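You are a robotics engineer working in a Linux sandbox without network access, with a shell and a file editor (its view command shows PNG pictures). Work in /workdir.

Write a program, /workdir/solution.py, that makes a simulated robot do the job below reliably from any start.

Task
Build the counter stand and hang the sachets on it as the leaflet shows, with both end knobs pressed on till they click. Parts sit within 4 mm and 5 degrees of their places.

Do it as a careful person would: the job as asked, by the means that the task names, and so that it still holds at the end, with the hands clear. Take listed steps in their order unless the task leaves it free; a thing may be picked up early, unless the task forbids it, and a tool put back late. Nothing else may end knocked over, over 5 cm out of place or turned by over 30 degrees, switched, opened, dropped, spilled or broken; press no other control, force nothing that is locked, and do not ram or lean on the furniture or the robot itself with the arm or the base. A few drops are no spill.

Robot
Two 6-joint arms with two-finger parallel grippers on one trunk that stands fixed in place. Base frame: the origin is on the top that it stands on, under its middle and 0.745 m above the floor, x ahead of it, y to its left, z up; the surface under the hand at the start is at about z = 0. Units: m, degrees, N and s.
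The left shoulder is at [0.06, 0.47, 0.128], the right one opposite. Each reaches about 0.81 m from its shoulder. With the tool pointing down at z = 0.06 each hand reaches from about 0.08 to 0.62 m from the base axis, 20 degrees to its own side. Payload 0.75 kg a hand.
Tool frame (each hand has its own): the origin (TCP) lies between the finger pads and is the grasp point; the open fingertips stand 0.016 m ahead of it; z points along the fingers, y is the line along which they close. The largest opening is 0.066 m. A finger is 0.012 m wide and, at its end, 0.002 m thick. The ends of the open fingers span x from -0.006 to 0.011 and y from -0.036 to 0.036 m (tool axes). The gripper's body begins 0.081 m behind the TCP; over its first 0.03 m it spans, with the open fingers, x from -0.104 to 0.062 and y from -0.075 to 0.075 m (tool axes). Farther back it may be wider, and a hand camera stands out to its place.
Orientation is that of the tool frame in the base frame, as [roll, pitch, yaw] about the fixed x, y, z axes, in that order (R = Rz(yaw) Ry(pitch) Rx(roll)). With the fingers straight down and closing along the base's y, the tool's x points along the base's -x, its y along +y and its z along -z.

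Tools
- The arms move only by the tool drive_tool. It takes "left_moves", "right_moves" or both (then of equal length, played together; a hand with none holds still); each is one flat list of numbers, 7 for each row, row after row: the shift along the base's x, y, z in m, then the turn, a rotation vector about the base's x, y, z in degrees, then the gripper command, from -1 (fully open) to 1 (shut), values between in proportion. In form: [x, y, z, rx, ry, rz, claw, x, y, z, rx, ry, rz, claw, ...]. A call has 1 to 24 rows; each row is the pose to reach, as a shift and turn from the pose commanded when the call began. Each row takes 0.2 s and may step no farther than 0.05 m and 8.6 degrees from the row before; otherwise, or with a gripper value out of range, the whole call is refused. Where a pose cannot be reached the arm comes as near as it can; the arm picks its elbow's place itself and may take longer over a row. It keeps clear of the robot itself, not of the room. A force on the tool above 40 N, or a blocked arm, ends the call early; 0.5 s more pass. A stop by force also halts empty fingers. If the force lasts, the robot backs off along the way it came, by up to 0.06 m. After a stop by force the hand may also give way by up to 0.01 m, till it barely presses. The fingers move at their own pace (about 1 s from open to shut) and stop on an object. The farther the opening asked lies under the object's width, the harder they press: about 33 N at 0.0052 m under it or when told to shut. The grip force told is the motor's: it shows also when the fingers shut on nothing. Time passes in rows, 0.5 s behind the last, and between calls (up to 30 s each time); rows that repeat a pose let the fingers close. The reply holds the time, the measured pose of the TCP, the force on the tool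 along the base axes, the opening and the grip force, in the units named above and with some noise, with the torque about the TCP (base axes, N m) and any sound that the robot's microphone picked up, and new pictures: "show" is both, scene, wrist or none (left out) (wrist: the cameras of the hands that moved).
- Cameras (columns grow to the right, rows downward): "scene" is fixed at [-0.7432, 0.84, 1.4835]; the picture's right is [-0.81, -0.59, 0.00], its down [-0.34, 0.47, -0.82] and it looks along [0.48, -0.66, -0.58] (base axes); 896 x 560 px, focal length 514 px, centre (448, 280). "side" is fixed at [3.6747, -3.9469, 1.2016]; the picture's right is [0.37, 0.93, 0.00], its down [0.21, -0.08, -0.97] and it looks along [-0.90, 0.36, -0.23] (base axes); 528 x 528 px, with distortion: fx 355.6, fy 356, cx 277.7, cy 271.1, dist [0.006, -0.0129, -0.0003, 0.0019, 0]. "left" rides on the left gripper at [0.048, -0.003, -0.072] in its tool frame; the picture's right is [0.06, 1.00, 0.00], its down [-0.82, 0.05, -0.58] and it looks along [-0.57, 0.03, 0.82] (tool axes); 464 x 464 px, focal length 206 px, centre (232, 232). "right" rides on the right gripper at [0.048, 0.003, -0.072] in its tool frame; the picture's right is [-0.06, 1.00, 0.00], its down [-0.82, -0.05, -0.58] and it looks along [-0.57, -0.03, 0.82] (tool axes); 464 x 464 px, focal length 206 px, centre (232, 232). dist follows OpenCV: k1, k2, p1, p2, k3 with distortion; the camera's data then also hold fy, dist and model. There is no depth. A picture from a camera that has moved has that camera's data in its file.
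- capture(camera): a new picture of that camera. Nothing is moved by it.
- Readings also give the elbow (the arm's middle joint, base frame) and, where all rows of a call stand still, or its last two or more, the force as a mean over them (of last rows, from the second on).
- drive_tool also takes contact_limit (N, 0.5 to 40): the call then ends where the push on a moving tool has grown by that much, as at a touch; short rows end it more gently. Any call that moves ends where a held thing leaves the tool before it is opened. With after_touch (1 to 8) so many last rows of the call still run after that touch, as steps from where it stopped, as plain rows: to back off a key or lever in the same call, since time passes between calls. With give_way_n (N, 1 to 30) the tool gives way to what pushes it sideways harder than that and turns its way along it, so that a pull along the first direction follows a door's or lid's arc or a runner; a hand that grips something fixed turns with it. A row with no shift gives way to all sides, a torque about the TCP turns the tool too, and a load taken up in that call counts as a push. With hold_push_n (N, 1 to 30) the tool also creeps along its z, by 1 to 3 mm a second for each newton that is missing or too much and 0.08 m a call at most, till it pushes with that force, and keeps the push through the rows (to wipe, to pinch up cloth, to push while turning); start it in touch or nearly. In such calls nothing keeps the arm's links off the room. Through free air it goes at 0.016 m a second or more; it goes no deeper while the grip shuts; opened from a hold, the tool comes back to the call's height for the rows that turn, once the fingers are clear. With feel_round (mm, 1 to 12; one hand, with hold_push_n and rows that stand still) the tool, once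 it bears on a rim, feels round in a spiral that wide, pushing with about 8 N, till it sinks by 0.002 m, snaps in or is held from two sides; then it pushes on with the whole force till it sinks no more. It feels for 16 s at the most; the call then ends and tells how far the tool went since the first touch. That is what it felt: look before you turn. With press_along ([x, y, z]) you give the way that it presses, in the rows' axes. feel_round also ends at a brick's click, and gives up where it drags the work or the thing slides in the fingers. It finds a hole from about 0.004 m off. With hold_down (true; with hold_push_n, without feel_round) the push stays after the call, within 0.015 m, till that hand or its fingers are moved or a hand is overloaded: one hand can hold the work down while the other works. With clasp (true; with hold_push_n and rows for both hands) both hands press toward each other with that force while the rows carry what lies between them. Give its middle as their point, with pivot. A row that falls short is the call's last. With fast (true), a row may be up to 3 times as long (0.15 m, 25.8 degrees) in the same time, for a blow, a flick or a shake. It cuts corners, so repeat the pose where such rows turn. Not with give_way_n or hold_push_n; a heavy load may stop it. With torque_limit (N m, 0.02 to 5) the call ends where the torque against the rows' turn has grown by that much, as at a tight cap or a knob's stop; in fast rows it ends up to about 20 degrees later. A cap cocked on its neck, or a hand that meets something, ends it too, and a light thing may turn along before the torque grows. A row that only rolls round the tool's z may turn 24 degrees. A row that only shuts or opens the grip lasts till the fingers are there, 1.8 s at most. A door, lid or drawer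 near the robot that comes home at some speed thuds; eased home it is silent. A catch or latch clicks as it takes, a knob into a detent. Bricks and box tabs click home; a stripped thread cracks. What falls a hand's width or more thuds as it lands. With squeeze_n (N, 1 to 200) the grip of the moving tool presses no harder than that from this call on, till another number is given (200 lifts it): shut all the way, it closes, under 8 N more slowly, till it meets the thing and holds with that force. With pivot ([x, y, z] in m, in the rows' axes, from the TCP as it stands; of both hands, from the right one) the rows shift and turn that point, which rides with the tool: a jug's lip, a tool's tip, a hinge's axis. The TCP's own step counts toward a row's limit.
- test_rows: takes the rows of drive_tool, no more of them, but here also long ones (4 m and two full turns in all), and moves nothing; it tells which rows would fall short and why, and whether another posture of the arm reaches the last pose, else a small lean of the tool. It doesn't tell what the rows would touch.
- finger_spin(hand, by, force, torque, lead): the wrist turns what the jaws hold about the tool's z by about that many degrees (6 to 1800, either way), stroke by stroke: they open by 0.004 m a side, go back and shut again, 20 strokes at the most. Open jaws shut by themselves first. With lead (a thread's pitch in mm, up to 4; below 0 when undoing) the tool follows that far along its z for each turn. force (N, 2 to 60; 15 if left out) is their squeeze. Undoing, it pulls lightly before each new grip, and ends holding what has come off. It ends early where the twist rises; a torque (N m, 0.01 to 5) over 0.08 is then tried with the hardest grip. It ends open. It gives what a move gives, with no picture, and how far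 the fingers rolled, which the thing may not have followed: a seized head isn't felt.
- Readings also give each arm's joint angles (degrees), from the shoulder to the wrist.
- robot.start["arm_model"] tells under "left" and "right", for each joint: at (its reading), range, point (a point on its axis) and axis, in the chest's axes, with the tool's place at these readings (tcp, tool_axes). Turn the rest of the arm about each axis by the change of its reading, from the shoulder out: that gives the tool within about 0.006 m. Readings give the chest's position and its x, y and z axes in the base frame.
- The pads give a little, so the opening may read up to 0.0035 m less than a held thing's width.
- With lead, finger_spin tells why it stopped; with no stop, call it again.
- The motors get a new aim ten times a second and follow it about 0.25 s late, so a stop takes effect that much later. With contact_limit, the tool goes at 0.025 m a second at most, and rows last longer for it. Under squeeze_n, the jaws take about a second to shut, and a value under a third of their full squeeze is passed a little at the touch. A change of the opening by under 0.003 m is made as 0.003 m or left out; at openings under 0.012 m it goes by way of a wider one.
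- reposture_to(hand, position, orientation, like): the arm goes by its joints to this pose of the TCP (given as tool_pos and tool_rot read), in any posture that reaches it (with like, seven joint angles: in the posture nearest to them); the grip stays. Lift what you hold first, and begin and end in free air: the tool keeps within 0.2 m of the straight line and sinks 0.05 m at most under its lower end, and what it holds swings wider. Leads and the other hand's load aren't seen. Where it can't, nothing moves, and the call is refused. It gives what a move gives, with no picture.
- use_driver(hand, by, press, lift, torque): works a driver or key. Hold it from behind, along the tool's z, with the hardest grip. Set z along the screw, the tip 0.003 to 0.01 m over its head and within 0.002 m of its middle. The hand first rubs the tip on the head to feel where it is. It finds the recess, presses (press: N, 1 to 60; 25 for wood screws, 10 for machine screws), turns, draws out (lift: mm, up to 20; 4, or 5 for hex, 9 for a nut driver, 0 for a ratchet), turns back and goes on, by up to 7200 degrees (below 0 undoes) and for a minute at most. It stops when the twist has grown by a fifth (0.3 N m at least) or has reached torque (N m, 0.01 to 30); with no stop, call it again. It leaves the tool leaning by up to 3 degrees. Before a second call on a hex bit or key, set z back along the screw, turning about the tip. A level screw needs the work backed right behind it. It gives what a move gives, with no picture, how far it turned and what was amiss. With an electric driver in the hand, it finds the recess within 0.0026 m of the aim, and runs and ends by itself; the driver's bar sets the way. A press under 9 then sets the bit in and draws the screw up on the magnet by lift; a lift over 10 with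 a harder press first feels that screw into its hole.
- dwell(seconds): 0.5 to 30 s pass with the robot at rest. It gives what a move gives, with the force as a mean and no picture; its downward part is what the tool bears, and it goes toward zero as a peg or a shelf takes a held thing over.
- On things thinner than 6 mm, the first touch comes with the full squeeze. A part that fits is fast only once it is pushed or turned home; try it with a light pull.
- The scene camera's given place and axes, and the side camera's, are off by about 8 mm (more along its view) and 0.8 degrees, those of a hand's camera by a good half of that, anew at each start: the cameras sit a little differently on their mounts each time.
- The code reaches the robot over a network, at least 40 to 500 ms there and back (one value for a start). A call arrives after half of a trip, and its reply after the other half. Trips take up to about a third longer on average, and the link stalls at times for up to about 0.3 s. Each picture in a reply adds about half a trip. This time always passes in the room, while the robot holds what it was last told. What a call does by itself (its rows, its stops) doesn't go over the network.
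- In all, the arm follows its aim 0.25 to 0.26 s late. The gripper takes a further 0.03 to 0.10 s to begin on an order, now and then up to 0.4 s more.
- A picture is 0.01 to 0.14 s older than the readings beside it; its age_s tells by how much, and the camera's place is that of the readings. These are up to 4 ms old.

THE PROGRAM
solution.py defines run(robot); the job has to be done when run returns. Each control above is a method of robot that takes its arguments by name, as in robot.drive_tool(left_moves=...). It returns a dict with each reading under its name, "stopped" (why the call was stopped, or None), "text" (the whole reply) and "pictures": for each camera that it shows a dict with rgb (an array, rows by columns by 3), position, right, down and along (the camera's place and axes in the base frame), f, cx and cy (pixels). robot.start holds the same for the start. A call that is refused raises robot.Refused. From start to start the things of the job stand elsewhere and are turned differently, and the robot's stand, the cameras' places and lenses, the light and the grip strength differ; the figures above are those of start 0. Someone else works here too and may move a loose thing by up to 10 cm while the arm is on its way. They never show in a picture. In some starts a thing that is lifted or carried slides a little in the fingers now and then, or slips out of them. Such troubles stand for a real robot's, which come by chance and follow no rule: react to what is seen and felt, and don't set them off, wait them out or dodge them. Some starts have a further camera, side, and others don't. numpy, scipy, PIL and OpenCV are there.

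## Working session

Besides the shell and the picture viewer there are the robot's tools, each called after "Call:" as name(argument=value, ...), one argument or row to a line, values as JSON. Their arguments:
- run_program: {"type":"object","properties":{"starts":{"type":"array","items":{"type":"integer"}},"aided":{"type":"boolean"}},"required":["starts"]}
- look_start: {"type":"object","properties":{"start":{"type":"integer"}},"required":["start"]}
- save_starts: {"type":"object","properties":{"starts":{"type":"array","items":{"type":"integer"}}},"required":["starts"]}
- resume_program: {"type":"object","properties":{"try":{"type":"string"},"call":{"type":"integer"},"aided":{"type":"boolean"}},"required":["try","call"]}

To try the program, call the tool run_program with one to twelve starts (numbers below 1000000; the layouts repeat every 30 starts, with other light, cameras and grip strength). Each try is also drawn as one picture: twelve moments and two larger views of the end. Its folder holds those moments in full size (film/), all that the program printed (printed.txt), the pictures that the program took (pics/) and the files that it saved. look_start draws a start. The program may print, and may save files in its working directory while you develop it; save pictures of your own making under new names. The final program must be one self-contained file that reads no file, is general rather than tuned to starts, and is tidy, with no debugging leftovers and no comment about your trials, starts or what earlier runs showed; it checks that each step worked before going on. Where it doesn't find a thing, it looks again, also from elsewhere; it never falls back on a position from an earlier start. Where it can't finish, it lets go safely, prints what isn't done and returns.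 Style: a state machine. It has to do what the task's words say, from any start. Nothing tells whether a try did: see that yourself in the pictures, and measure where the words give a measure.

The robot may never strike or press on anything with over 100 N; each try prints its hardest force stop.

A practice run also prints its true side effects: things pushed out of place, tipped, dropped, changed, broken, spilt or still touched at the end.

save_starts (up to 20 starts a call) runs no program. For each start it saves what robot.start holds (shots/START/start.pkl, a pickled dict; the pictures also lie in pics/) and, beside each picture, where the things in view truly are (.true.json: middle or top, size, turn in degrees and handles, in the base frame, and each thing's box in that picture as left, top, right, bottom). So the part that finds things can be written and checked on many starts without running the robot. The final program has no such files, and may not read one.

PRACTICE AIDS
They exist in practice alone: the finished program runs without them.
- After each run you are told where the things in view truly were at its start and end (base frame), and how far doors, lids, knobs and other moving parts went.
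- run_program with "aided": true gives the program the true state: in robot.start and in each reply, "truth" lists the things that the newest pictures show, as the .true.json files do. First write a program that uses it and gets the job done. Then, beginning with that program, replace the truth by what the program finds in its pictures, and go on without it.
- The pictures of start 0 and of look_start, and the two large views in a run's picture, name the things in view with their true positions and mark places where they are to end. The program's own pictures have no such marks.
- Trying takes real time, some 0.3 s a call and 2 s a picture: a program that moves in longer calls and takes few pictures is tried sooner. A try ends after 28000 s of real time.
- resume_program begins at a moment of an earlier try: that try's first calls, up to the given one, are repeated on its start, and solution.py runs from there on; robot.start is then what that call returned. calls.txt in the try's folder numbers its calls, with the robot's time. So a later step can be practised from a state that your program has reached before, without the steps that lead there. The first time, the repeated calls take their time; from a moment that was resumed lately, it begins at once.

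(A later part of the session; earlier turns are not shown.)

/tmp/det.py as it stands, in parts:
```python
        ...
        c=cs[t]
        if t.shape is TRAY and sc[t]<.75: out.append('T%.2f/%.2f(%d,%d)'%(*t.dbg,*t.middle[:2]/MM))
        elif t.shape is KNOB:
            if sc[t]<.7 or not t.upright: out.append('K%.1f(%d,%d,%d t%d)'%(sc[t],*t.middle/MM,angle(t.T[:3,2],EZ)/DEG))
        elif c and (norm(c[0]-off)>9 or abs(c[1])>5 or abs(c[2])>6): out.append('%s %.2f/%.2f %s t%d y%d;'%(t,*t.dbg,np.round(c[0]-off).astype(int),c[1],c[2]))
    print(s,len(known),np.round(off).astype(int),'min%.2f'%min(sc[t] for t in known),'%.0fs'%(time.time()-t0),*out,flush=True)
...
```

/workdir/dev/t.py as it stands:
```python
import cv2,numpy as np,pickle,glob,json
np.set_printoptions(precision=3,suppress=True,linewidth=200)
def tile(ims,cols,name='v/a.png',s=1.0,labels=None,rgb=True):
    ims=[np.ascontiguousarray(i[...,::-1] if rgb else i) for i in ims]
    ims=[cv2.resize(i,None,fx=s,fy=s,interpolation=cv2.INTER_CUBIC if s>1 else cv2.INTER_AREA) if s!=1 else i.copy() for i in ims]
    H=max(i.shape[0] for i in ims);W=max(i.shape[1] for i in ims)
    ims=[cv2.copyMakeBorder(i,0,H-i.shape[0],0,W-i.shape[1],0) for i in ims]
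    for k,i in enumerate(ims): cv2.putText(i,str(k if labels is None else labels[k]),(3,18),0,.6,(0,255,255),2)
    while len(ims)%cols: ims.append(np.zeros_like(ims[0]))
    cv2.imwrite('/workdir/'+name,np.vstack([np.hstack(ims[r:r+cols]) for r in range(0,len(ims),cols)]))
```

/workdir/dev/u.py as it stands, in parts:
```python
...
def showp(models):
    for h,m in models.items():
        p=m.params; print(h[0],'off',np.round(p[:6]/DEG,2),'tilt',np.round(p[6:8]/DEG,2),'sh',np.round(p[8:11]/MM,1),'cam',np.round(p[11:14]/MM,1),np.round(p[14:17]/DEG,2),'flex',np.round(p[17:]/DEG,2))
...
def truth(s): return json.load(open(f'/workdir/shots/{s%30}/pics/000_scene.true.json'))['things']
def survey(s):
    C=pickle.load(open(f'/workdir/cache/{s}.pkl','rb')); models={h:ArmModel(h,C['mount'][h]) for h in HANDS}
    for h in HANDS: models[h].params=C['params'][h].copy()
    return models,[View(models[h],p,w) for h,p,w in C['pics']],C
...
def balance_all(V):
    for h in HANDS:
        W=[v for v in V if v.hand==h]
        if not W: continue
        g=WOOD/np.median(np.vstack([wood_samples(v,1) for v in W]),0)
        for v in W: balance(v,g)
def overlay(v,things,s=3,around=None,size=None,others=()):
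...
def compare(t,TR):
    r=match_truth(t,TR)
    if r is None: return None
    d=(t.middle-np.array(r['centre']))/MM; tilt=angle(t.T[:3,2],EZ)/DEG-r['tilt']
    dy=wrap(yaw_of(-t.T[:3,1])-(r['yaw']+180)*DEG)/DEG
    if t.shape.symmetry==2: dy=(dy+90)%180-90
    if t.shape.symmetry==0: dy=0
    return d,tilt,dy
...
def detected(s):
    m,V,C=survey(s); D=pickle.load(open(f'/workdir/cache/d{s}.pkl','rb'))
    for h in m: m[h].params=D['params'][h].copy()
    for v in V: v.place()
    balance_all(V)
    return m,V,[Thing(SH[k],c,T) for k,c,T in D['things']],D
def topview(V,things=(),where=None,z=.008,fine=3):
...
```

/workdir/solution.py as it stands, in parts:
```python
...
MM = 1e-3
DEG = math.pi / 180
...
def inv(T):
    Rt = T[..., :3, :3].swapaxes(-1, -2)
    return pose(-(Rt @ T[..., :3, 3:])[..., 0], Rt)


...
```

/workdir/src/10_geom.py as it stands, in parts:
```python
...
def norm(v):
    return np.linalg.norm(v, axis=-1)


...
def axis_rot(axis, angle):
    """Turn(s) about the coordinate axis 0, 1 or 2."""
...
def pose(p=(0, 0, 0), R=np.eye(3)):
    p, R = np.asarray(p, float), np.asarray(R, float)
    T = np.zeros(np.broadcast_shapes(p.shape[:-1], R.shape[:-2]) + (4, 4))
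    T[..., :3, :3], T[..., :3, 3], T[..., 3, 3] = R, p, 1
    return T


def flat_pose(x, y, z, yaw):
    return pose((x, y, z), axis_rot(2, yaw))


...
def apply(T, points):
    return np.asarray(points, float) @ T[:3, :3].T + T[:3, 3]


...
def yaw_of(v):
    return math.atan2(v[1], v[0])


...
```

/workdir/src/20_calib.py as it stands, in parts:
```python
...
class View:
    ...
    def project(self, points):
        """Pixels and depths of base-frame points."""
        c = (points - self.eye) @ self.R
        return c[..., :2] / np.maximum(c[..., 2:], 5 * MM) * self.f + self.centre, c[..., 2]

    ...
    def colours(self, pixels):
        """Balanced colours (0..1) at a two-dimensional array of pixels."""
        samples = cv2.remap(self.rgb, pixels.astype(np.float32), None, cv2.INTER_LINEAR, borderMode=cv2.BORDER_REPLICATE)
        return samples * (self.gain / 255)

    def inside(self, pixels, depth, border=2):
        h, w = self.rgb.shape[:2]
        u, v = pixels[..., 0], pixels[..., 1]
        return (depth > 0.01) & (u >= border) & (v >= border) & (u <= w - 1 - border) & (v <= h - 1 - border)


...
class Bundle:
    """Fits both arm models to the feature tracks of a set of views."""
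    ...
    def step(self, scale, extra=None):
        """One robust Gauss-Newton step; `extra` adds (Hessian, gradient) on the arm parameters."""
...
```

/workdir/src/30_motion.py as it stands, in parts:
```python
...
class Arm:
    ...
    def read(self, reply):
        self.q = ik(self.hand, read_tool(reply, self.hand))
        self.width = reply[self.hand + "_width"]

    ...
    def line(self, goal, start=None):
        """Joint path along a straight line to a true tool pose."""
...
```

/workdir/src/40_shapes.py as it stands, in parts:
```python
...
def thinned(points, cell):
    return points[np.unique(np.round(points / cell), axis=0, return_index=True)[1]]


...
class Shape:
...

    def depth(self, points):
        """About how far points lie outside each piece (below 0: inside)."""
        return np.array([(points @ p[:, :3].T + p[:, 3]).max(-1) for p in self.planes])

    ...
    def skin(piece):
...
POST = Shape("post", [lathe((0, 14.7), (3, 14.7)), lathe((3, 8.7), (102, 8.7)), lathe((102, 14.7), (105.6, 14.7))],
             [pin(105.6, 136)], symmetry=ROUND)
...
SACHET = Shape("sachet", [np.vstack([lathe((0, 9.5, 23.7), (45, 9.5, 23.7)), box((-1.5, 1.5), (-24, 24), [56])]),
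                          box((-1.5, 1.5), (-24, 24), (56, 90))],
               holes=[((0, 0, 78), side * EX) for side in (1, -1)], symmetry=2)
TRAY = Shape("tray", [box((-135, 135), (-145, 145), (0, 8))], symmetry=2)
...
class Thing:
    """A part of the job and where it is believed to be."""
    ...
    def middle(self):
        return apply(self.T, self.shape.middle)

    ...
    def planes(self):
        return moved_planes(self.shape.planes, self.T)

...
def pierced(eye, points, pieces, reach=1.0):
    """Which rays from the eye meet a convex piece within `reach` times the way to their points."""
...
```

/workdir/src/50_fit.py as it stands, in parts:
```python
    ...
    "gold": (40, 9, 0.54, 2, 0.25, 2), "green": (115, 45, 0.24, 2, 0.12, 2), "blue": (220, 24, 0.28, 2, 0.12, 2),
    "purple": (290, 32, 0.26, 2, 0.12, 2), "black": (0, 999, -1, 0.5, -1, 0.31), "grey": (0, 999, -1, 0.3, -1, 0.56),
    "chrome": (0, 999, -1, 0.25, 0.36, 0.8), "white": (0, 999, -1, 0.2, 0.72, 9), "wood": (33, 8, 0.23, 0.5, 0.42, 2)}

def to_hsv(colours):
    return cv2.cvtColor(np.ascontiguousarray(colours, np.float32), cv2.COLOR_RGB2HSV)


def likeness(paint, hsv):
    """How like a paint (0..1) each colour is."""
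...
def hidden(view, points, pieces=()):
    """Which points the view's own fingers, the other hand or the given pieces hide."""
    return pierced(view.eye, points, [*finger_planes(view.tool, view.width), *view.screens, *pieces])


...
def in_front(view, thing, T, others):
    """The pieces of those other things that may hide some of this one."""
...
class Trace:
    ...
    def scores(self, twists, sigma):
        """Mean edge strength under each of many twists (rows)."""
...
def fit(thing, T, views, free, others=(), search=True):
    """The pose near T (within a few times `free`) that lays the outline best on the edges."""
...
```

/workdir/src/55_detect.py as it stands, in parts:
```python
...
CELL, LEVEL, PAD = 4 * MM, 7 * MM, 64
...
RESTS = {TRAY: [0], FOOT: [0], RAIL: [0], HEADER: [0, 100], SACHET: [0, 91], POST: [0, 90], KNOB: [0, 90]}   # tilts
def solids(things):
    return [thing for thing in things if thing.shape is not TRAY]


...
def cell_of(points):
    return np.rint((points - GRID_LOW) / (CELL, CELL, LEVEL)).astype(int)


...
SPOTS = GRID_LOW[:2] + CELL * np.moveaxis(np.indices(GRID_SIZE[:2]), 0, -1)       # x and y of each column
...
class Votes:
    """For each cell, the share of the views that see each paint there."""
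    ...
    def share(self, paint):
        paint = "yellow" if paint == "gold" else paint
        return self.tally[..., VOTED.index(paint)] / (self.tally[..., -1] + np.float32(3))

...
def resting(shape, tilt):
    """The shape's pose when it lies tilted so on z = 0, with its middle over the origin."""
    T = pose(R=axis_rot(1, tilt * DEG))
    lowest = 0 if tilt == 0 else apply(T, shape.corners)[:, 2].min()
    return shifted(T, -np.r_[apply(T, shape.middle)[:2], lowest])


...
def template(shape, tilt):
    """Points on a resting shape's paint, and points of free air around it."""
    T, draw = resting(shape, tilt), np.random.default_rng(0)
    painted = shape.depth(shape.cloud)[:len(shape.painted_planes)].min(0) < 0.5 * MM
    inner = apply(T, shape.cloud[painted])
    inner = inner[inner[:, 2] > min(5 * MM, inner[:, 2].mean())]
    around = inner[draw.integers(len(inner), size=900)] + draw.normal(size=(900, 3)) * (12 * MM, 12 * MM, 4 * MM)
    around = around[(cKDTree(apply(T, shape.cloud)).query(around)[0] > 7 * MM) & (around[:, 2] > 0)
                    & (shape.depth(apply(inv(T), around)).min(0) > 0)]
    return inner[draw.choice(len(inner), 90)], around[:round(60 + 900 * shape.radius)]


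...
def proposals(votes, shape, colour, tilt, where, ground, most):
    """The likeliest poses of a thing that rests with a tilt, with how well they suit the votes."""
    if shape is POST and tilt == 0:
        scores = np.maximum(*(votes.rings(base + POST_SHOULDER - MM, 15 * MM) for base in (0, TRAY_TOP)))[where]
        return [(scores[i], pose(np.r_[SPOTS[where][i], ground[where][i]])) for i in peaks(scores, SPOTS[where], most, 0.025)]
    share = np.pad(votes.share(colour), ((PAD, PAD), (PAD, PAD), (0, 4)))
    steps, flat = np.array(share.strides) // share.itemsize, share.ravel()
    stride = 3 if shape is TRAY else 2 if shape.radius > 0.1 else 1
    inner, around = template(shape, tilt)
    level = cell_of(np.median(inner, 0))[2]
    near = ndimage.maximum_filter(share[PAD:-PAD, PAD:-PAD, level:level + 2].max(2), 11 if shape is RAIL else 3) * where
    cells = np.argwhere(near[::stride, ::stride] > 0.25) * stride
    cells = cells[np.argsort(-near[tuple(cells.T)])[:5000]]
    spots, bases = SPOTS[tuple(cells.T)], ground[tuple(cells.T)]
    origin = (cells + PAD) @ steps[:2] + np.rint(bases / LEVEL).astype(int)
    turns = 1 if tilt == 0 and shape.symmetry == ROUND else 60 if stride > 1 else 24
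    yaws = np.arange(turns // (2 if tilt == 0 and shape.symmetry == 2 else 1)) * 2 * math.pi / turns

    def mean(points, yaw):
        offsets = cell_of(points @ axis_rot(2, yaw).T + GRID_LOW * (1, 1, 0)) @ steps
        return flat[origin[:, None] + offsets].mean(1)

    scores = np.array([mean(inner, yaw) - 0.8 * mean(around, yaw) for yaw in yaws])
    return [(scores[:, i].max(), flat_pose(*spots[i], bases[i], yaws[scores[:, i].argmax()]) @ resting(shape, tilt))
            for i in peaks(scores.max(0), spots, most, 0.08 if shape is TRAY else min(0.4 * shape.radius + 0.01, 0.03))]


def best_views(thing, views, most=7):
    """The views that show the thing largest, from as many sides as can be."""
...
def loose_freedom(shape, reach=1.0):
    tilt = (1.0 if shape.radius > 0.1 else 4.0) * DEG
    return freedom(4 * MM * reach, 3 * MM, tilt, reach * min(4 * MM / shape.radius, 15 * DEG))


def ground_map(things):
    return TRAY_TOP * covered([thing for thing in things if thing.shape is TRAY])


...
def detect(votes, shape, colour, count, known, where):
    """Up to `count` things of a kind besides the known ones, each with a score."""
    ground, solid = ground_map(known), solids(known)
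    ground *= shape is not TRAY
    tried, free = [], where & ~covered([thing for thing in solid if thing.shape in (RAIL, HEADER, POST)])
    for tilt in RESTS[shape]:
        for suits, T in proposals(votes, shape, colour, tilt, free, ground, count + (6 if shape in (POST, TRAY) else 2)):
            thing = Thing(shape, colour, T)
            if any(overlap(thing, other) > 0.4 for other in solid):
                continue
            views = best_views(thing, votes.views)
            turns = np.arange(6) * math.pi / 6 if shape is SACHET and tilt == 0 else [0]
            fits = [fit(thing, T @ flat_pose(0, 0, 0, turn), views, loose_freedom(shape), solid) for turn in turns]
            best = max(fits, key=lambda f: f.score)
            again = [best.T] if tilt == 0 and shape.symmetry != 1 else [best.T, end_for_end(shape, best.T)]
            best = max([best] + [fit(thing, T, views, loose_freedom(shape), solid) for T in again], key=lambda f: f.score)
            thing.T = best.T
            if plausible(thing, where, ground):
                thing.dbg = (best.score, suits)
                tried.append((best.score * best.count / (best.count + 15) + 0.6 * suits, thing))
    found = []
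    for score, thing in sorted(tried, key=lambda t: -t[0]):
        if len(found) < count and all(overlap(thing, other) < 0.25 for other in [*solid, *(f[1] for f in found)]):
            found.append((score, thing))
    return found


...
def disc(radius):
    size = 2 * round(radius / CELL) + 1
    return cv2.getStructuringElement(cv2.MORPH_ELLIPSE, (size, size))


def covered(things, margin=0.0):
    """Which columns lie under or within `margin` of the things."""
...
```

```bash
cd /workdir && cat > /tmp/h.py <<'E'
exec(open('dev/u.py').read())
ims=[];lab=[]
for s in (8,10,11,12,17,21):
    m,V,K,D=detected(s); K=[k for k in K if k.colour!='chrome']
    off=np.median([c[0] for c in (compare(t,truth(s)) for t in K) if c],0)*MM
    votes=Votes(V,K); sh=votes.share('chrome')
    for r in truth(s):
        if r['name']=='post' and r['tilt']>45 and not any(norm(k.middle-r['centre'])<.02 for k in K):
            F=[]
            for yaw in range(0,360,10):
                T=flat_pose(*(np.array(r['centre'])+off)[:2],0,yaw*DEG)@resting(POST,90); th=Thing(POST,'chrome',T)
                a,b=[sh[tuple(cell_of(p@axis_rot(2,yaw*DEG).T+(*th.middle[:2],0)).T)].mean() for p in template(POST,90)]
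                F.append((a-.8*b,a,b,yaw,th))
            F.sort(key=lambda f:-f[0]); G=[]
            for f in F[:4]:
                th=f[4]; W=best_views(th,V); g=fit(th,th.T,W,loose_freedom(POST),solids(K)); th.T=g.T; G.append((g.score,th,W))
            sc,th,W=max(G,key=lambda g:g[0]); print(s,np.round(F[0][:4],2),round(sc,2),(th.middle-r['centre']-off)/MM)
            ims+=[overlay(v,[th] if i==0 else [],3,th.middle,.09) for i,v in enumerate(W[:3])]
tile(ims,6)
E
python /tmp/h.py
```

```text
8 [ 0.16  0.2   0.05 10.  ] 0.46 [-1.816  0.137 -0.266]
11 [  0.27   0.37   0.13 170.  ] 0.46 [-1.696  0.072 -0.208]
12 [  0.3    0.37   0.09 270.  ] 0.47 [ 0.274 -0.196 -0.152]
12 [  0.25   0.37   0.15 170.  ] 0.5 [-1.324  0.584 -0.256]
17 [  0.29   0.38   0.11 140.  ] 0.48 [-0.071 -1.592 -1.24 ]
21 [  0.29   0.35   0.07 290.  ] 0.45 [-1.313 -0.664 -0.002]
21 [  0.25   0.35   0.13 180.  ] 0.5 [ 1.876 -1.914 -0.862]
```

View /workdir/v/a.png

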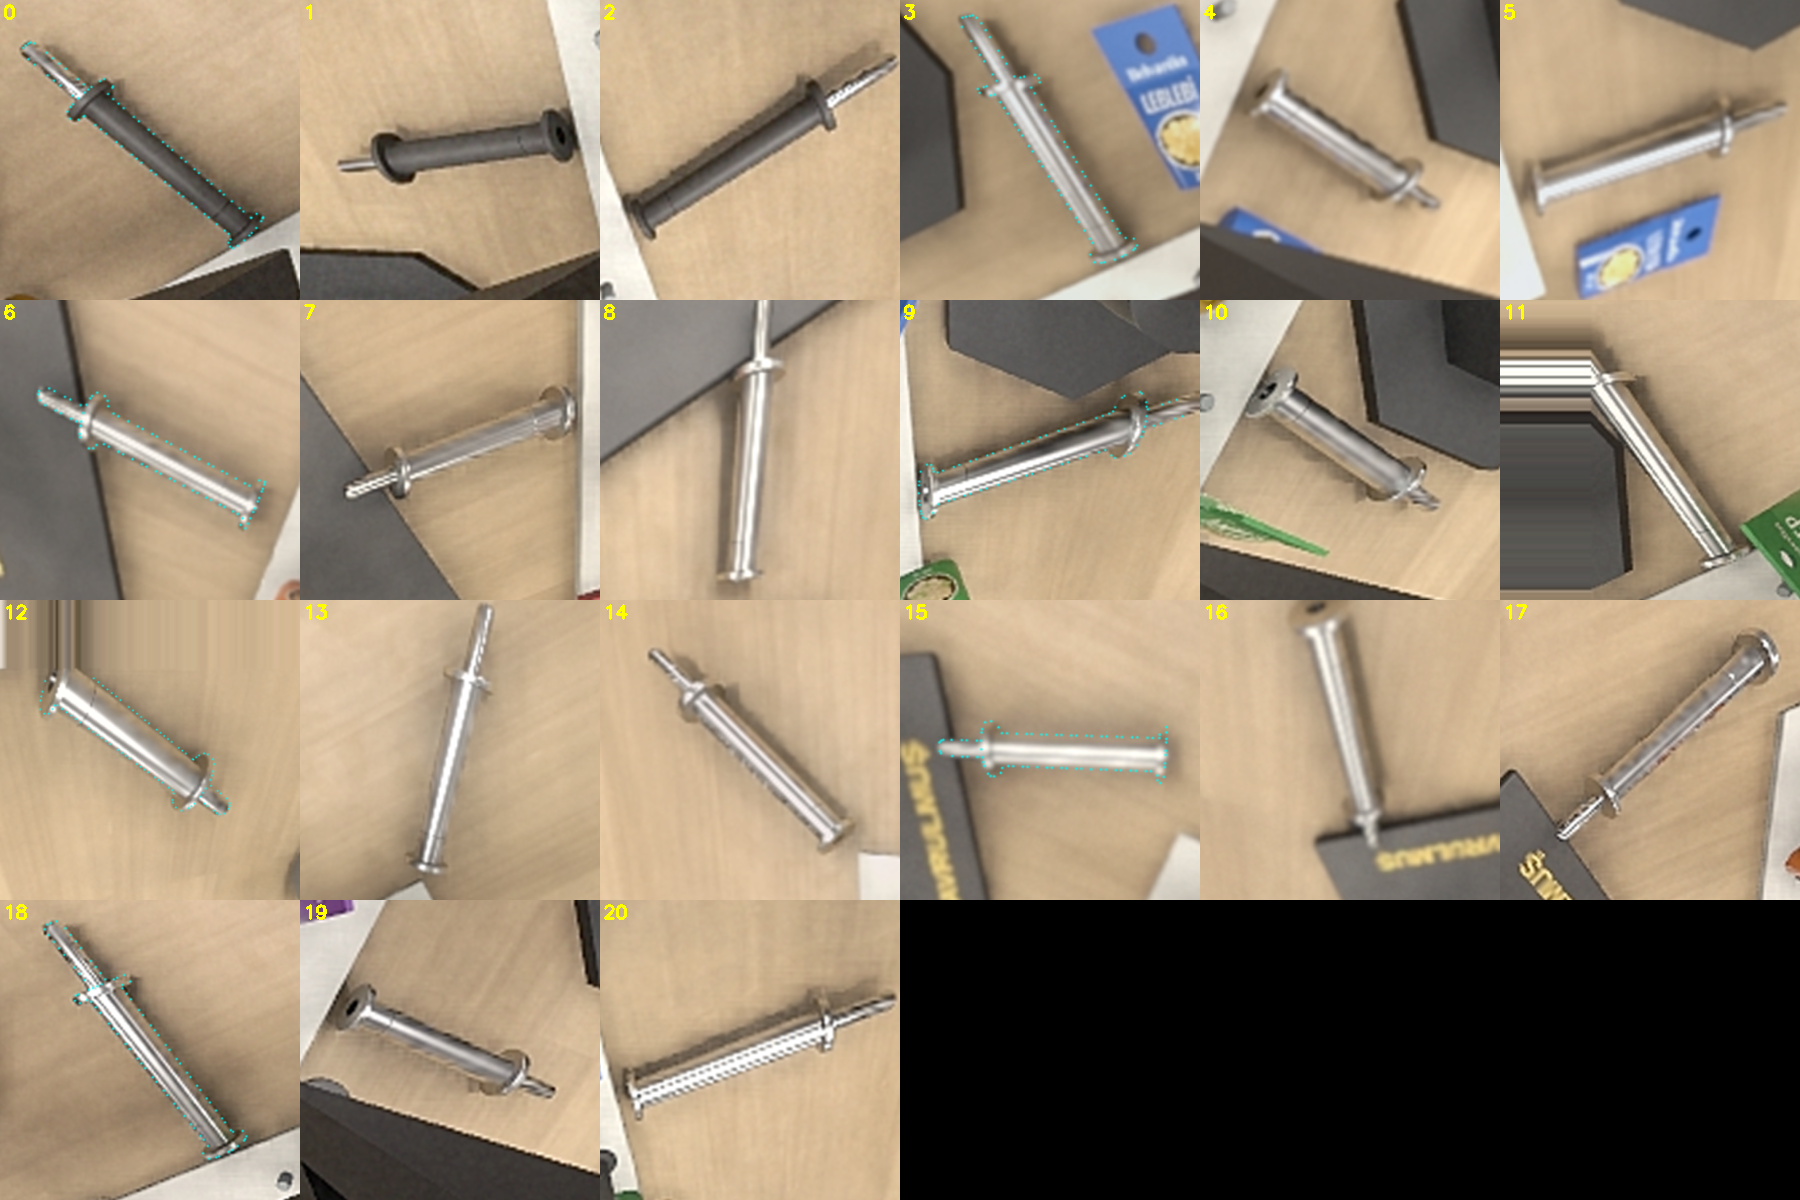

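```bash
cd /workdir && python - <<'E'
s=open('src/50_fit.py').read()
s=s.replace('"black": (0, 999, -1, 0.5, -1, 0.31)','"black": (0, 999, -1, 0.5, -1, 0.4)').replace('"chrome": (0, 999, -1, 0.25, 0.36, 0.8)','"chrome": (0, 999, -1, 0.25, 0.4, 0.8)')
s+='''

def paint_match(thing, T, views, others=()):
    """How far the thing's place in the views has its paint."""
    shape, likes = thing.shape, [[0.0]]
    for view in views:
        eye = apply(inv(T), view.eye)
        points = apply(T, shape.core[~pierced(eye, shape.core, shape.planes[len(shape.painted_planes):])])
        pixels, depth = view.project(points)
        shown = view.inside(pixels, depth) & ~hidden(view, points, in_front(view, thing, T, others))
        if shown.any():
            hsv = to_hsv(view.colours(pixels[shown][None]))[0:1]
            like = likeness(thing.colour, hsv)
            likes.append(np.maximum(like, likeness("white", hsv))[0] if thing.colour == "chrome" else like[0])
    return float(np.mean(np.concatenate(likes)))
'''
s=s.replace("[None]))[0:1]","[None]))")
open('src/50_fit.py','w').write(s)
s=open('src/40_shapes.py').read()
s=s.replace('''
    def depth(self, points):''','''        core = np.vstack([0.6 * thinned(self.skin(piece), 3.5 * MM) + 0.4 * piece.mean(0) for piece in self.pieces[:len(painted)]])
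        self.core = core[np.random.default_rng(0).choice(len(core), 40)]

    def depth(self, points):''')
open('src/40_shapes.py','w').write(s)
s=open('src/55_detect.py').read()
s=s.replace('''    share = np.pad(votes.share(colour), ((PAD, PAD), (PAD, PAD), (0, 4)))
''','''    share = votes.share(colour)
    if colour == "chrome":
        share = share + votes.share("white") * (cv2.dilate(ground, disc(0.012)) == 0)[..., None]
    share = np.pad(share, ((PAD, PAD), (PAD, PAD), (0, 4)))
''')
s=s.replace('''            turns = np.arange(6) * math.pi / 6 if shape is SACHET and tilt == 0 else [0]
            fits = [fit(thing, T @ flat_pose(0, 0, 0, turn), views, loose_freedom(shape), solid) for turn in turns]
''','''            turns = {SACHET: 6, TRAY: 2}.get(shape, 1) if tilt == 0 else 1
            free = loose_freedom(shape, 3 if shape is TRAY else 1)
            fits = [fit(thing, T @ flat_pose(0, 0, 0, math.pi * k / turns), views, free, solid) for k in range(turns)]
''')
s=s.replace("tried, free = [], where & ~covered(","tried, vacant = [], where & ~covered(").replace("tilt, free, ground,","tilt, vacant, ground,")
s=s.replace('''                thing.dbg = (best.score, suits)
                tried.append((best.score * best.count / (best.count + 15) + 0.6 * suits, thing))''','''                match = paint_match(thing, best.T, views, solid)
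                thing.dbg = (best.score, match)
                tried.append((best.score * best.count / (best.count + 15) * min(1, match / 0.5) ** 2, thing))''')
s=s.replace("for suits, T in proposals(","for T in proposals(").replace("[(scores[i], pose(np.r_[SPOTS[where][i], ground[where][i]])) for","[pose(np.r_[SPOTS[where][i], ground[where][i]]) for")
s=s.replace("[(scores[:, i].max(), flat_pose(*spots[i], bases[i], yaws[scores[:, i].argmax()]) @ resting(shape, tilt))","[flat_pose(*spots[i], bases[i], yaws[scores[:, i].argmax()]) @ resting(shape, tilt)").replace("with a tilt, with how well they suit the votes.","with a tilt.")
s=s.replace("count + (6 if shape in (POST, TRAY) else 2)","count + (8 if shape in (POST, TRAY) else 2)")
open('src/55_detect.py','w').write(s)
s=open('/tmp/det.py').read()
s=s.replace("sc[t]<.75","sc[t]<.4").replace("if sc[t]<.7 or","if sc[t]<.3 or").replace("elif c and (norm","elif c and (sc[t]<.3 or norm")
open('/tmp/det.py','w').write(s)
E
(python /tmp/det.py $(seq 0 2 29) 32 > /tmp/o1 2>&1 & python /tmp/det.py $(seq 1 2 29) > /tmp/o2 2>&1; wait); sort -n /tmp/o1 /tmp/o2
```

```text
0 20 [-4  0 -1] min0.24 29s orange sachet 0.44/0.38 [ 0  0 -2] t0 y0; purple sachet 0.41/0.69 [-27 -13   3] t-11 y-89; purple sachet 0.42/0.41 [ 0  1 -2] t1 y1;
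1 20 [ 6 -4  0] min0.01 29s T0.27/0.52(603,368) green sachet 0.12/0.46 [-17 -31  36] t-76 y24; blue sachet 0.05/0.21 [ 20  -4 -35] t99 y72; purple sachet 0.48/0.39 [ 1  0 -2] t1 y0; purple sachet 0.16/0.15 [-6 35  2] t15 y15; chrome post 0.37/0.78 [283  -8 -59] t86 y0; K0.1(609,166,7 t90)
2 19 [21 16 -1] min0.00 27s T0.04/0.40(581,262) grey foot 0.26/0.77 [14 -4  3] t0 y-178; red rail 0.55/0.89 [-10   7   1] t0 y4; yellow header 0.42/0.69 [ 13 -45 -25] t93 y-4; orange sachet 0.29/0.42 [0 0 2] t1 y0; orange sachet 0.37/0.30 [-7  0  0] t0 y4; green sachet 0.08/0.18 [16 22 -5] t6 y-11; green sachet 0.06/0.07 [208 508  -1] t7 y-84; blue sachet 0.84/0.35 [-26   1   0] t0 y4; blue sachet 0.18/0.62 [-38  23  40] t-87 y-74; purple sachet 0.47/0.40 [-13   0  -1] t0 y5; purple sachet 0.10/0.24 [ 19   5 -33] t93 y10; black post 0.29/0.86 [293 -98 -51] t90 y0; chrome post 0.45/0.88 [-9 -4  2] t0 y0; chrome post 0.17/0.91 [322 -12   3] t2 y0;
3 20 [ 7  0 -1] min0.26 31s orange sachet 0.68/0.32 [-1  0  1] t-1 y0;
4 20 [0 3 0] min0.24 30s blue sachet 0.60/0.32 [-1  0  1] t0 y-1; purple sachet 0.75/0.30 [0 0 0] t0 y0;
5 19 [-3 -1 -1] min0.00 29s T0.18/0.65(363,-312) blue sachet 0.64/0.31 [-1  0 -1] t0 y0; purple sachet 0.03/0.17 [  6  18 -32] t92 y-45; chrome post 0.13/0.91 [26 36 53] t-86 y0;
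6 20 [ 8 -2 -1] min0.31 28s K0.7(215,317,9 t89)
7 20 [-1 -2 -1] min0.30 27s T0.36/0.66(358,-310) K0.4(213,278,9 t81)
8 20 [ 4 -2 -1] min0.28 29s T0.41/0.69(369,-312) blue sachet 0.38/0.45 [1 1 0] t1 y0; blue sachet 0.64/0.34 [-2 -1 -1] t0 y0; purple sachet 0.80/0.31 [ 3  2 -1] t0 y0;
9 20 [-2  1 -1] min0.29 29s T0.37/0.66(322,-349) orange sachet 0.48/0.40 [0 0 1] t0 y0;
10 20 [ 1  2 -1] min0.23 29s T0.37/0.59(296,-208) T0.24/0.63(286,402) purple sachet 0.51/0.37 [0 0 0] t2 y0;
11 20 [-5 -2 -1] min0.34 29s
12 20 [ 3  0 -1] min0.00 28s T0.14/0.53(572,342) green sachet 0.12/0.29 [-17  71 -41] t84 y13; green sachet 0.02/0.01 [ -16 -107   -3] t2 y-87; blue sachet 0.66/0.34 [1 2 0] t0 y2; blue sachet 0.23/0.34 [ 0 24 -8] t1 y-68; purple sachet 0.09/0.19 [  1 -12 -25] t93 y-89; chrome post 0.39/0.83 [249 123  -9] t3 y0; chrome post 0.34/0.81 [234 -58 -67] t90 y0; K0.1(575,173,12 t94)
13 20 [ 0 -1 -1] min0.32 29s
14 20 [ 2  3 -1] min0.36 29s T0.37/0.67(290,-400)
15 20 [ 2 -1 -1] min0.18 28s T0.40/0.76(369,-412) blue sachet 0.60/0.28 [ 1 -1 -2] t0 y0;
16 19 [-1  0 -1] min0.12 29s blue sachet 0.34/0.31 [-24 -20  -1] t0 y0;
17 20 [-5  1 -1] min0.22 29s T0.39/0.75(362,-309) blue sachet 0.63/0.30 [0 0 0] t1 y0; purple sachet 0.53/0.34 [ 1  0 -1] t0 y0;
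18 20 [ 3  4 -1] min0.36 29s
19 20 [-2 -1 -1] min0.09 29s blue sachet 0.54/0.35 [5 1 0] t0 y0; black post 0.12/0.42 [ -7  58 -58] t92 y0;
20 20 [ 2 -1 -1] min0.40 27s T0.41/0.61(374,-362)
21 20 [ 1  1 -1] min0.12 26s T0.39/0.63(378,-308) orange sachet 0.38/0.45 [-4  0 -2] t1 y0; chrome post 0.12/0.62 [86 76  0] t4 y0;
22 20 [ 5  1 -1] min0.25 28s blue sachet 0.46/0.37 [ 2 -1  0] t1 y0; chrome post 0.34/0.82 [ 4 12  1] t-1 y0;
23 20 [-2  3 -1] min0.39 27s K0.6(257,-236,9 t86)
24 20 [ 0 -1 -1] min0.37 25s T0.41/0.60(365,-411)
25 20 [ 1 -2 -1] min0.10 25s T0.31/0.71(296,-206) green sachet 0.31/0.29 [-31  -3   0] t-1 y-89;
26 20 [-5  2 -1] min0.19 24s blue sachet 0.73/0.29 [ 0 -1  0] t0 y0; purple sachet 0.55/0.30 [ 1  0 -1] t2 y-1;
27 19 [-1 -3 -1] min0.20 24s blue sachet 0.54/0.34 [ 2 -1  0] t1 y-2; purple sachet 0.71/0.27 [2 1 0] t1 y0; K0.6(205,-298,8 t89)
28 20 [-1  2  0] min0.29 23s T0.30/0.78(296,-358)
29 20 [ 2  0 -1] min0.27 24s T0.39/0.73(318,-348) blue sachet 0.42/0.42 [-1  2 -1] t1 y0;
32 20 [ 5  3 -1] min0.22 26s blue sachet 0.85/0.36 [-11   2   0] t0 y0; purple sachet 0.56/0.53 [-9  1 -1] t0 y0; purple sachet 0.55/0.32 [ 4 -1 -2] t1 y-2;
```

```bash
cd /workdir && cat > /tmp/h.py <<'E'
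exec(open('dev/u.py').read())
ims=[]
for s in (1,12,5,10):
    m,V,K,D=detected(s); votes=Votes(V)
    P=proposals(votes,TRAY,'white',0,~ROBOT_FEET,np.zeros(GRID_SIZE[:2]),5); print(s,[(*np.round(T[:2,3]/MM).astype(int).tolist(),round(yaw_of(T[:,0])/DEG)) for T in P])
    ims.append(np.uint8(255*np.dstack([votes.share('wood')[...,0],votes.share('white')[...,1],votes.share('chrome')[...,1]]))[::-1,::-1])
tile(ims,2,s=2)
E
python /tmp/h.py
```

```text
1 [(372, 300, 0), (372, -348, 36), (396, -252, 168), (300, -312, 18), (372, 216, 0)]
12 [(312, 252, 0), (324, -360, 0), (252, -324, 174), (252, 312, 168), (552, 324, 174)]
5 [(360, 240, 0), (348, -300, 174), (300, 300, 174), (396, 156, 42), (264, 228, 24)]
10 [(372, -204, 0), (360, 396, 120), (300, -168, 174), (324, 324, 0), (276, 408, 18)]
```

View /workdir/v/a.png

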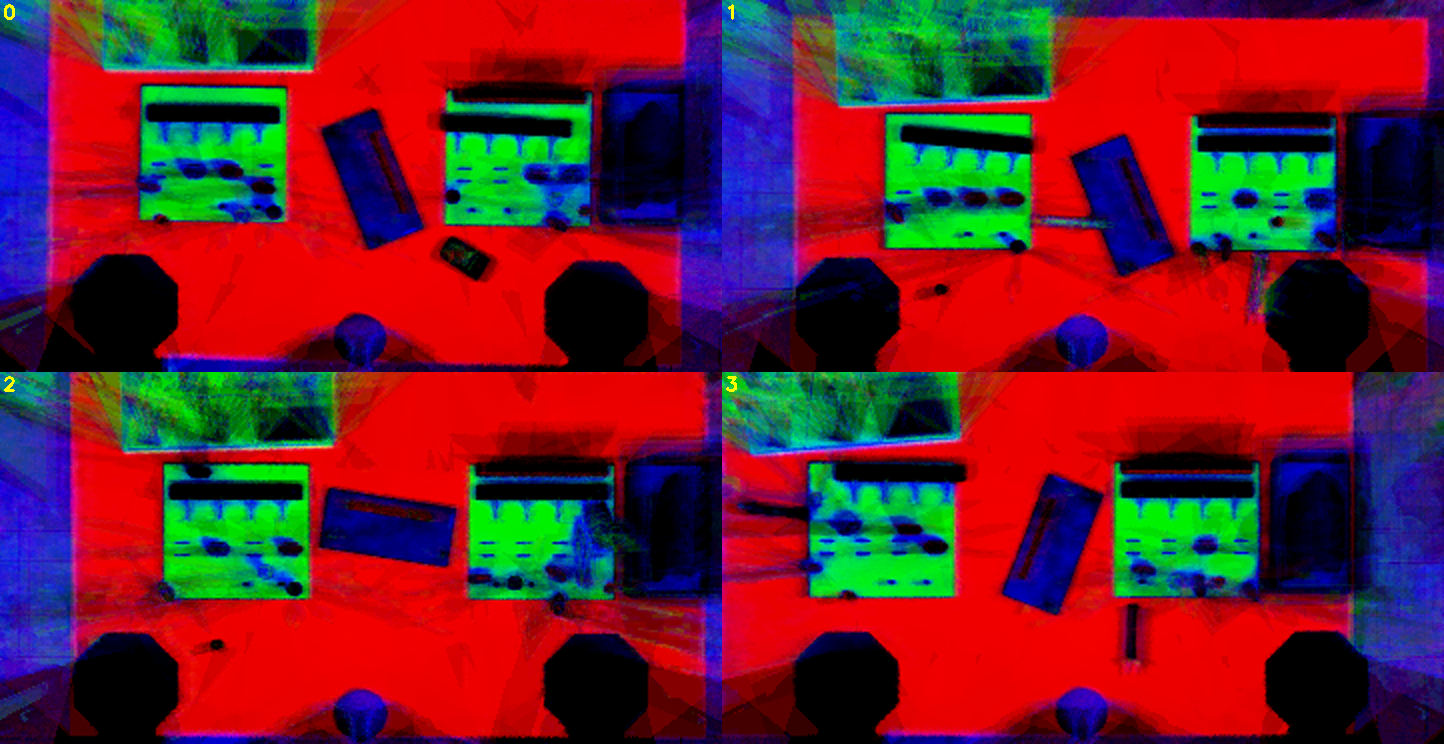

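```bash
cd /workdir && python - <<'E'
s=open('src/55_detect.py').read()
s=s.replace('''    around = inner[draw.integers(len(inner), size=900)] + draw.normal(size=(900, 3)) * (12 * MM, 12 * MM, 4 * MM)
''','''    count = round(60 + 12000 * shape.radius ** 2)
    around = inner[draw.integers(len(inner), size=60 * count)] + draw.normal(size=(60 * count, 3)) * (0.012, 0.012, 0.004)
    around = around[around[:, 2] < inner[:, 2].max() + (6 * MM if shape.radius < 0.1 else 0)]
''')
s=s.replace("return inner[draw.choice(len(inner), 90)], around[:round(60 + 900 * shape.radius)]","return inner[draw.choice(len(inner), count)], around[:count]")
s=s.replace('''    if colour == "chrome":
''','''    if colour == "white":
        share = share - 0.5 * votes.share("wood")
    if colour == "chrome":
''')
s=s.replace("turns = {SACHET: 6, TRAY: 2}.get(shape, 1) if tilt == 0 else 1\n            free = loose_freedom(shape, 3 if shape is TRAY else 1)","turns, free = 6 if shape is SACHET and tilt == 0 else 1, loose_freedom(shape)")
s=s.replace("count + (8 if shape in (POST, TRAY) else 2)","count + {POST: 8, SACHET: 3, TRAY: 0}.get(shape, 2)").replace("0.08 if shape is TRAY","0.25 if shape is TRAY")
s=s.replace("min(1, match / 0.5) ** 2","min(1, match / (0.27 if shape is SACHET else 0.5)) ** 2")
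open('src/55_detect.py','w').write(s)
s=open('/tmp/det.py').read()
s=s.replace("sc[t]<.4:","sc[t]<.25:")
open('/tmp/det.py','w').write(s)
E
(python /tmp/det.py $(seq 0 2 29) 32 > /tmp/o1 2>&1 & python /tmp/det.py $(seq 1 2 29) > /tmp/o2 2>&1; wait); sort -n /tmp/o1 /tmp/o2
```

```text
0 20 [-3  0 -1] min0.39 26s
1 20 [ 3 -4 -1] min0.35 26s
2 17 [17 14 -2] min0.00 23s grey foot 0.27/0.77 [21 -4  2] t2 y-1; red rail 0.55/0.89 [-6  8  2] t0 y4; yellow header 0.35/0.65 [ 20 -51 -27] t93 y-4; orange sachet 0.30/0.41 [ 4  0 -1] t0 y2; green sachet 0.05/0.07 [20 48 -7] t8 y23; blue sachet 0.84/0.35 [-22   3   1] t0 y4; blue sachet 0.17/0.58 [-34  31  37] t-86 y-86; purple sachet 0.47/0.40 [-9  2  0] t0 y5; purple sachet 0.10/0.18 [ 23   0 -32] t94 y-4; black post 0.20/0.93 [-187 -244  -63] t87 y0; chrome post 0.24/0.33 [  4 -27  -5] t2 y0;
3 20 [ 7  0 -1] min0.39 28s
4 20 [0 3 0] min0.41 32s
5 20 [-3 -1 -1] min0.05 31s purple sachet 0.48/0.63 [-1 -1  1] t-12 y0; chrome post 0.08/0.41 [ 139 -153   -5] t6 y0;
6 20 [ 8 -2 -1] min0.42 27s
7 20 [-1 -2 -1] min0.35 27s
8 20 [ 4 -2 -1] min0.35 28s K0.7(200,-440,8 t88)
9 20 [-2  1 -1] min0.35 28s
10 20 [ 1  2 -1] min0.36 28s
11 20 [-5 -2 -1] min0.37 29s
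12 20 [ 2  0 -1] min0.11 28s chrome post 0.11/0.63 [ 30 -18  -1] t9 y0;
13 20 [ 0 -1 -1] min0.40 29s
14 20 [ 2  3 -1] min0.40 27s
15 20 [ 2 -1 -1] min0.40 27s
16 20 [-1  0 -1] min0.43 24s K0.4(201,-416,9 t102)
17 20 [-5  1 -1] min0.38 26s
18 20 [ 3  4 -1] min0.42 28s
19 20 [-2 -1 -1] min0.12 27s chrome post 0.12/0.64 [ 96 133   0] t7 y0;
20 20 [ 3 -1 -1] min0.39 25s
21 20 [ 1  2 -1] min0.11 24s chrome post 0.12/0.62 [86 77 -1] t4 y0;
22 20 [ 5  1 -1] min0.34 28s chrome post 0.36/0.83 [ 4 12  1] t0 y0; K0.4(215,241,9 t92)
23 20 [-2  3 -1] min0.41 30s K0.6(257,-236,9 t86)
24 20 [ 0 -1 -1] min0.15 29s chrome post 0.15/0.77 [167  17  63] t-82 y0;
25 20 [ 2 -2 -1] min0.41 28s
26 20 [-5  2 -1] min0.42 28s
27 19 [-1 -3 -1] min0.42 29s
28 20 [-1  2  0] min0.37 27s
29 20 [ 2  0 -1] min0.38 31s
32 20 [ 5  3 -1] min0.43 29s blue sachet 0.85/0.36 [-11   2   0] t0 y0;
```

```bash
cd /workdir && cat > /tmp/h.py <<'E'
exec(open('dev/u.py').read())
ims=[]
for s in (5,12,19,21,24,27):
    m,V,K,D=detected(s); K=[k for k in K if k.colour!='chrome']; votes=Votes(V,K); g=ground_map(K)
    P=proposals(votes,POST,'chrome',90,D['where'],g,10)
    sh=votes.share('chrome')+votes.share("white") * (cv2.dilate(g, disc(0.012)) == 0)[..., None]
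    im=np.uint8(255*np.clip(np.dstack([sh[...,2],sh[...,3],.3*D['where']]),0,1)); im=cv2.resize(im,None,fx=2,fy=2)
    for T in P:
        a,b=[np.int32((apply(T,p)[:2]-GRID_LOW[:2])[::-1]/CELL*2) for p in ((0,0,0),(0,0,.13))]; cv2.line(im,tuple(a),tuple(b),(0,255,255),1)
    ims.append(im[::-1,::-1][70:,40:-40])
tile(ims,3,s=1)
E
python /tmp/h.py
```

```text
(no output)
```

View /workdir/v/a.png

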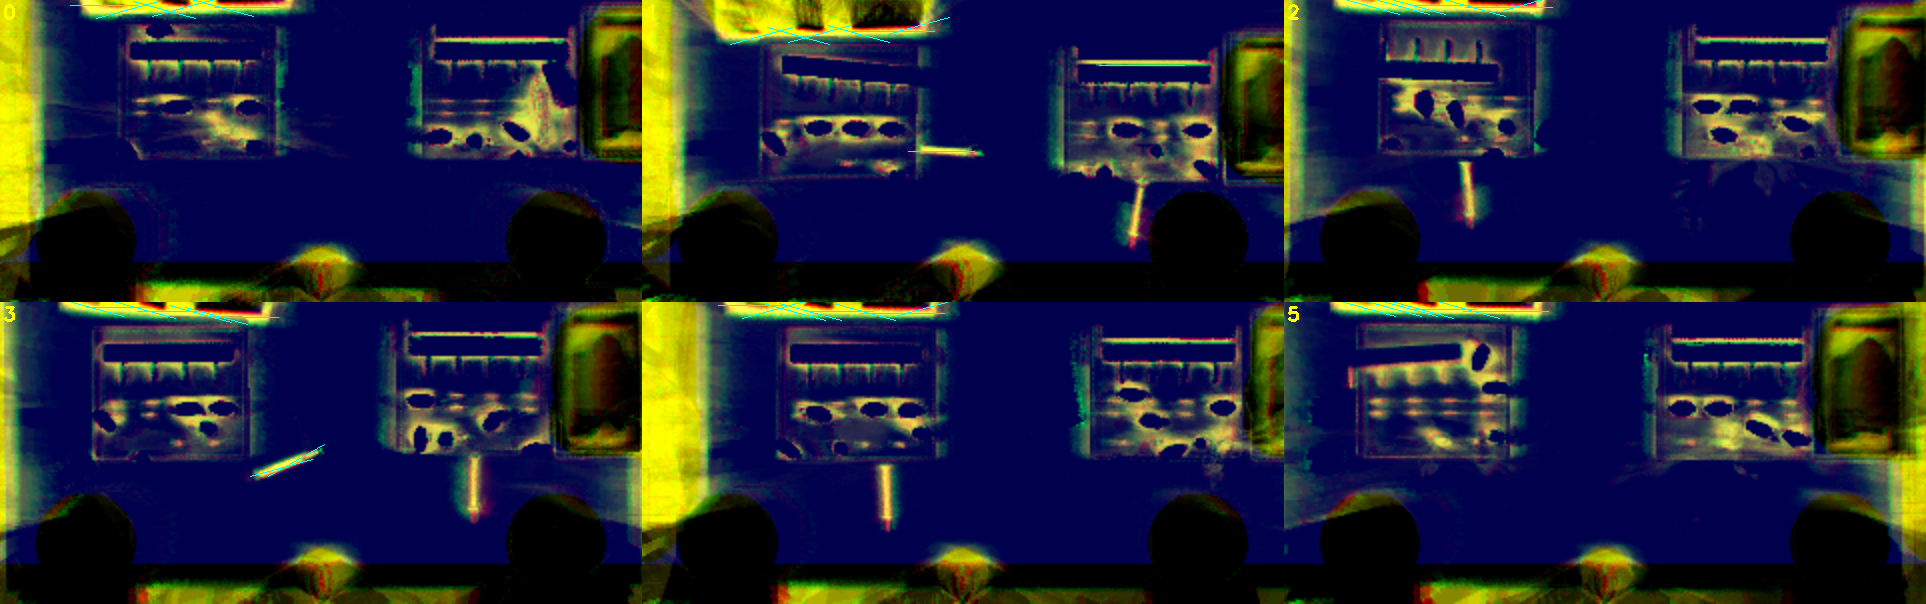

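```bash
cd /workdir && python - <<'E'
s=open('src/55_detect.py').read()
s=s.replace('''    for tilt in RESTS[shape]:
        for T in proposals(votes, shape, colour, tilt, vacant, ground, count + {POST: 8, SACHET: 3, TRAY: 0}.get(shape, 2)):''','''    vacant &= cv2.erode(where.astype(np.uint8), disc(0.024 if shape is POST else 0.008)) > 0
    for tilt, base in itertools.product(RESTS[shape], np.unique(ground)):
        most = count + {POST: 5, SACHET: 2, TRAY: 0}.get(shape, 1)
        for T in proposals(votes, shape, colour, tilt, vacant & (ground == base), ground, most):''')
s=s.replace("    cells = cells[np.argsort(-near","    cells = cells[np.argsort(-near")
open('src/55_detect.py','w').write(s)
E
(python /tmp/det.py 5 12 19 21 22 > /tmp/o1 2>&1 & python /tmp/det.py 24 27 10 7 8 > /tmp/o2 2>&1; wait); sort -n /tmp/o1 /tmp/o2
cat > /tmp/h.py <<'E'
exec(open('dev/u.py').read())
m,V,K,D=detected(27); ims=[topview(V,K,D['where'])]
m,V,C=survey(2); b=Bundle(m,V)
for sc in [30,30,10,10,4,4,2,1,1,.7,.7]: b.step(sc)
showp(m); print([(int((b.owner==k).sum()),int((b.error[b.owner==k]<1).sum())) for k in range(24)])
balance_all(V); ims+=[topview(V[0::2]),topview(V[1::2]),np.vstack([np.hstack([cv2.resize(v.rgb,(270,270)) for v in V[1::2][k:k+4]]) for k in (0,4)])]
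tile(ims,2,s=.8)
E
python /tmp/h.py
```

```text
5 20 [-3 -1 -1] min0.24 36s purple sachet 0.48/0.62 [-1 -1  1] t-13 y0; chrome post 0.25/0.64 [253 -98 -63] t85 y0;
7 20 [-1 -2 -1] min0.35 35s K0.6(213,277,9 t92)
8 20 [ 4 -2 -1] min0.35 37s K0.7(200,-440,8 t89)
10 20 [ 1  2 -1] min0.36 39s
12 20 [ 2  0 -1] min0.19 38s chrome post 0.21/0.66 [ -48 -348   -8] t0 y0;
19 20 [-2 -1 -1] min0.41 35s
21 20 [ 1  1 -1] min0.36 36s
22 20 [ 5  1 -1] min0.35 35s
24 20 [ 0 -1 -1] min0.40 37s
27 20 [-1 -3 -1] min0.42 36s red rail 0.44/0.88 [-2 62  1] t0 y0;
l off [ 0.77 -0.39  0.21 -2.07  2.39 -0.34] tilt [-0.25  0.09] sh [0.  0.1 0. ] cam [-6.  -2.2 -1.8] [0.04 0.05 0.  ] flex [-0.01  0.03 -0.06]
r off [-0.17  0.36 -0.2  -2.07 -2.47 -1.55] tilt [-0.17 -0.09] sh [-0.  -0.1 -0. ] cam [-0.3 -1.1 -5.7] [-0.35 -0.17 -0.03] flex [0.02 0.01 0.  ]
[(53, 38), (5, 4), (50, 35), (27, 16), (41, 34), (18, 12), (28, 24), (10, 8), (36, 24), (27, 12), (32, 29), (15, 10), (31, 13), (3, 3), (61, 48), (15, 10), (37, 34), (0, 0), (54, 43), (13, 11), (77, 73), (6, 6), (83, 78), (0, 0)]
```

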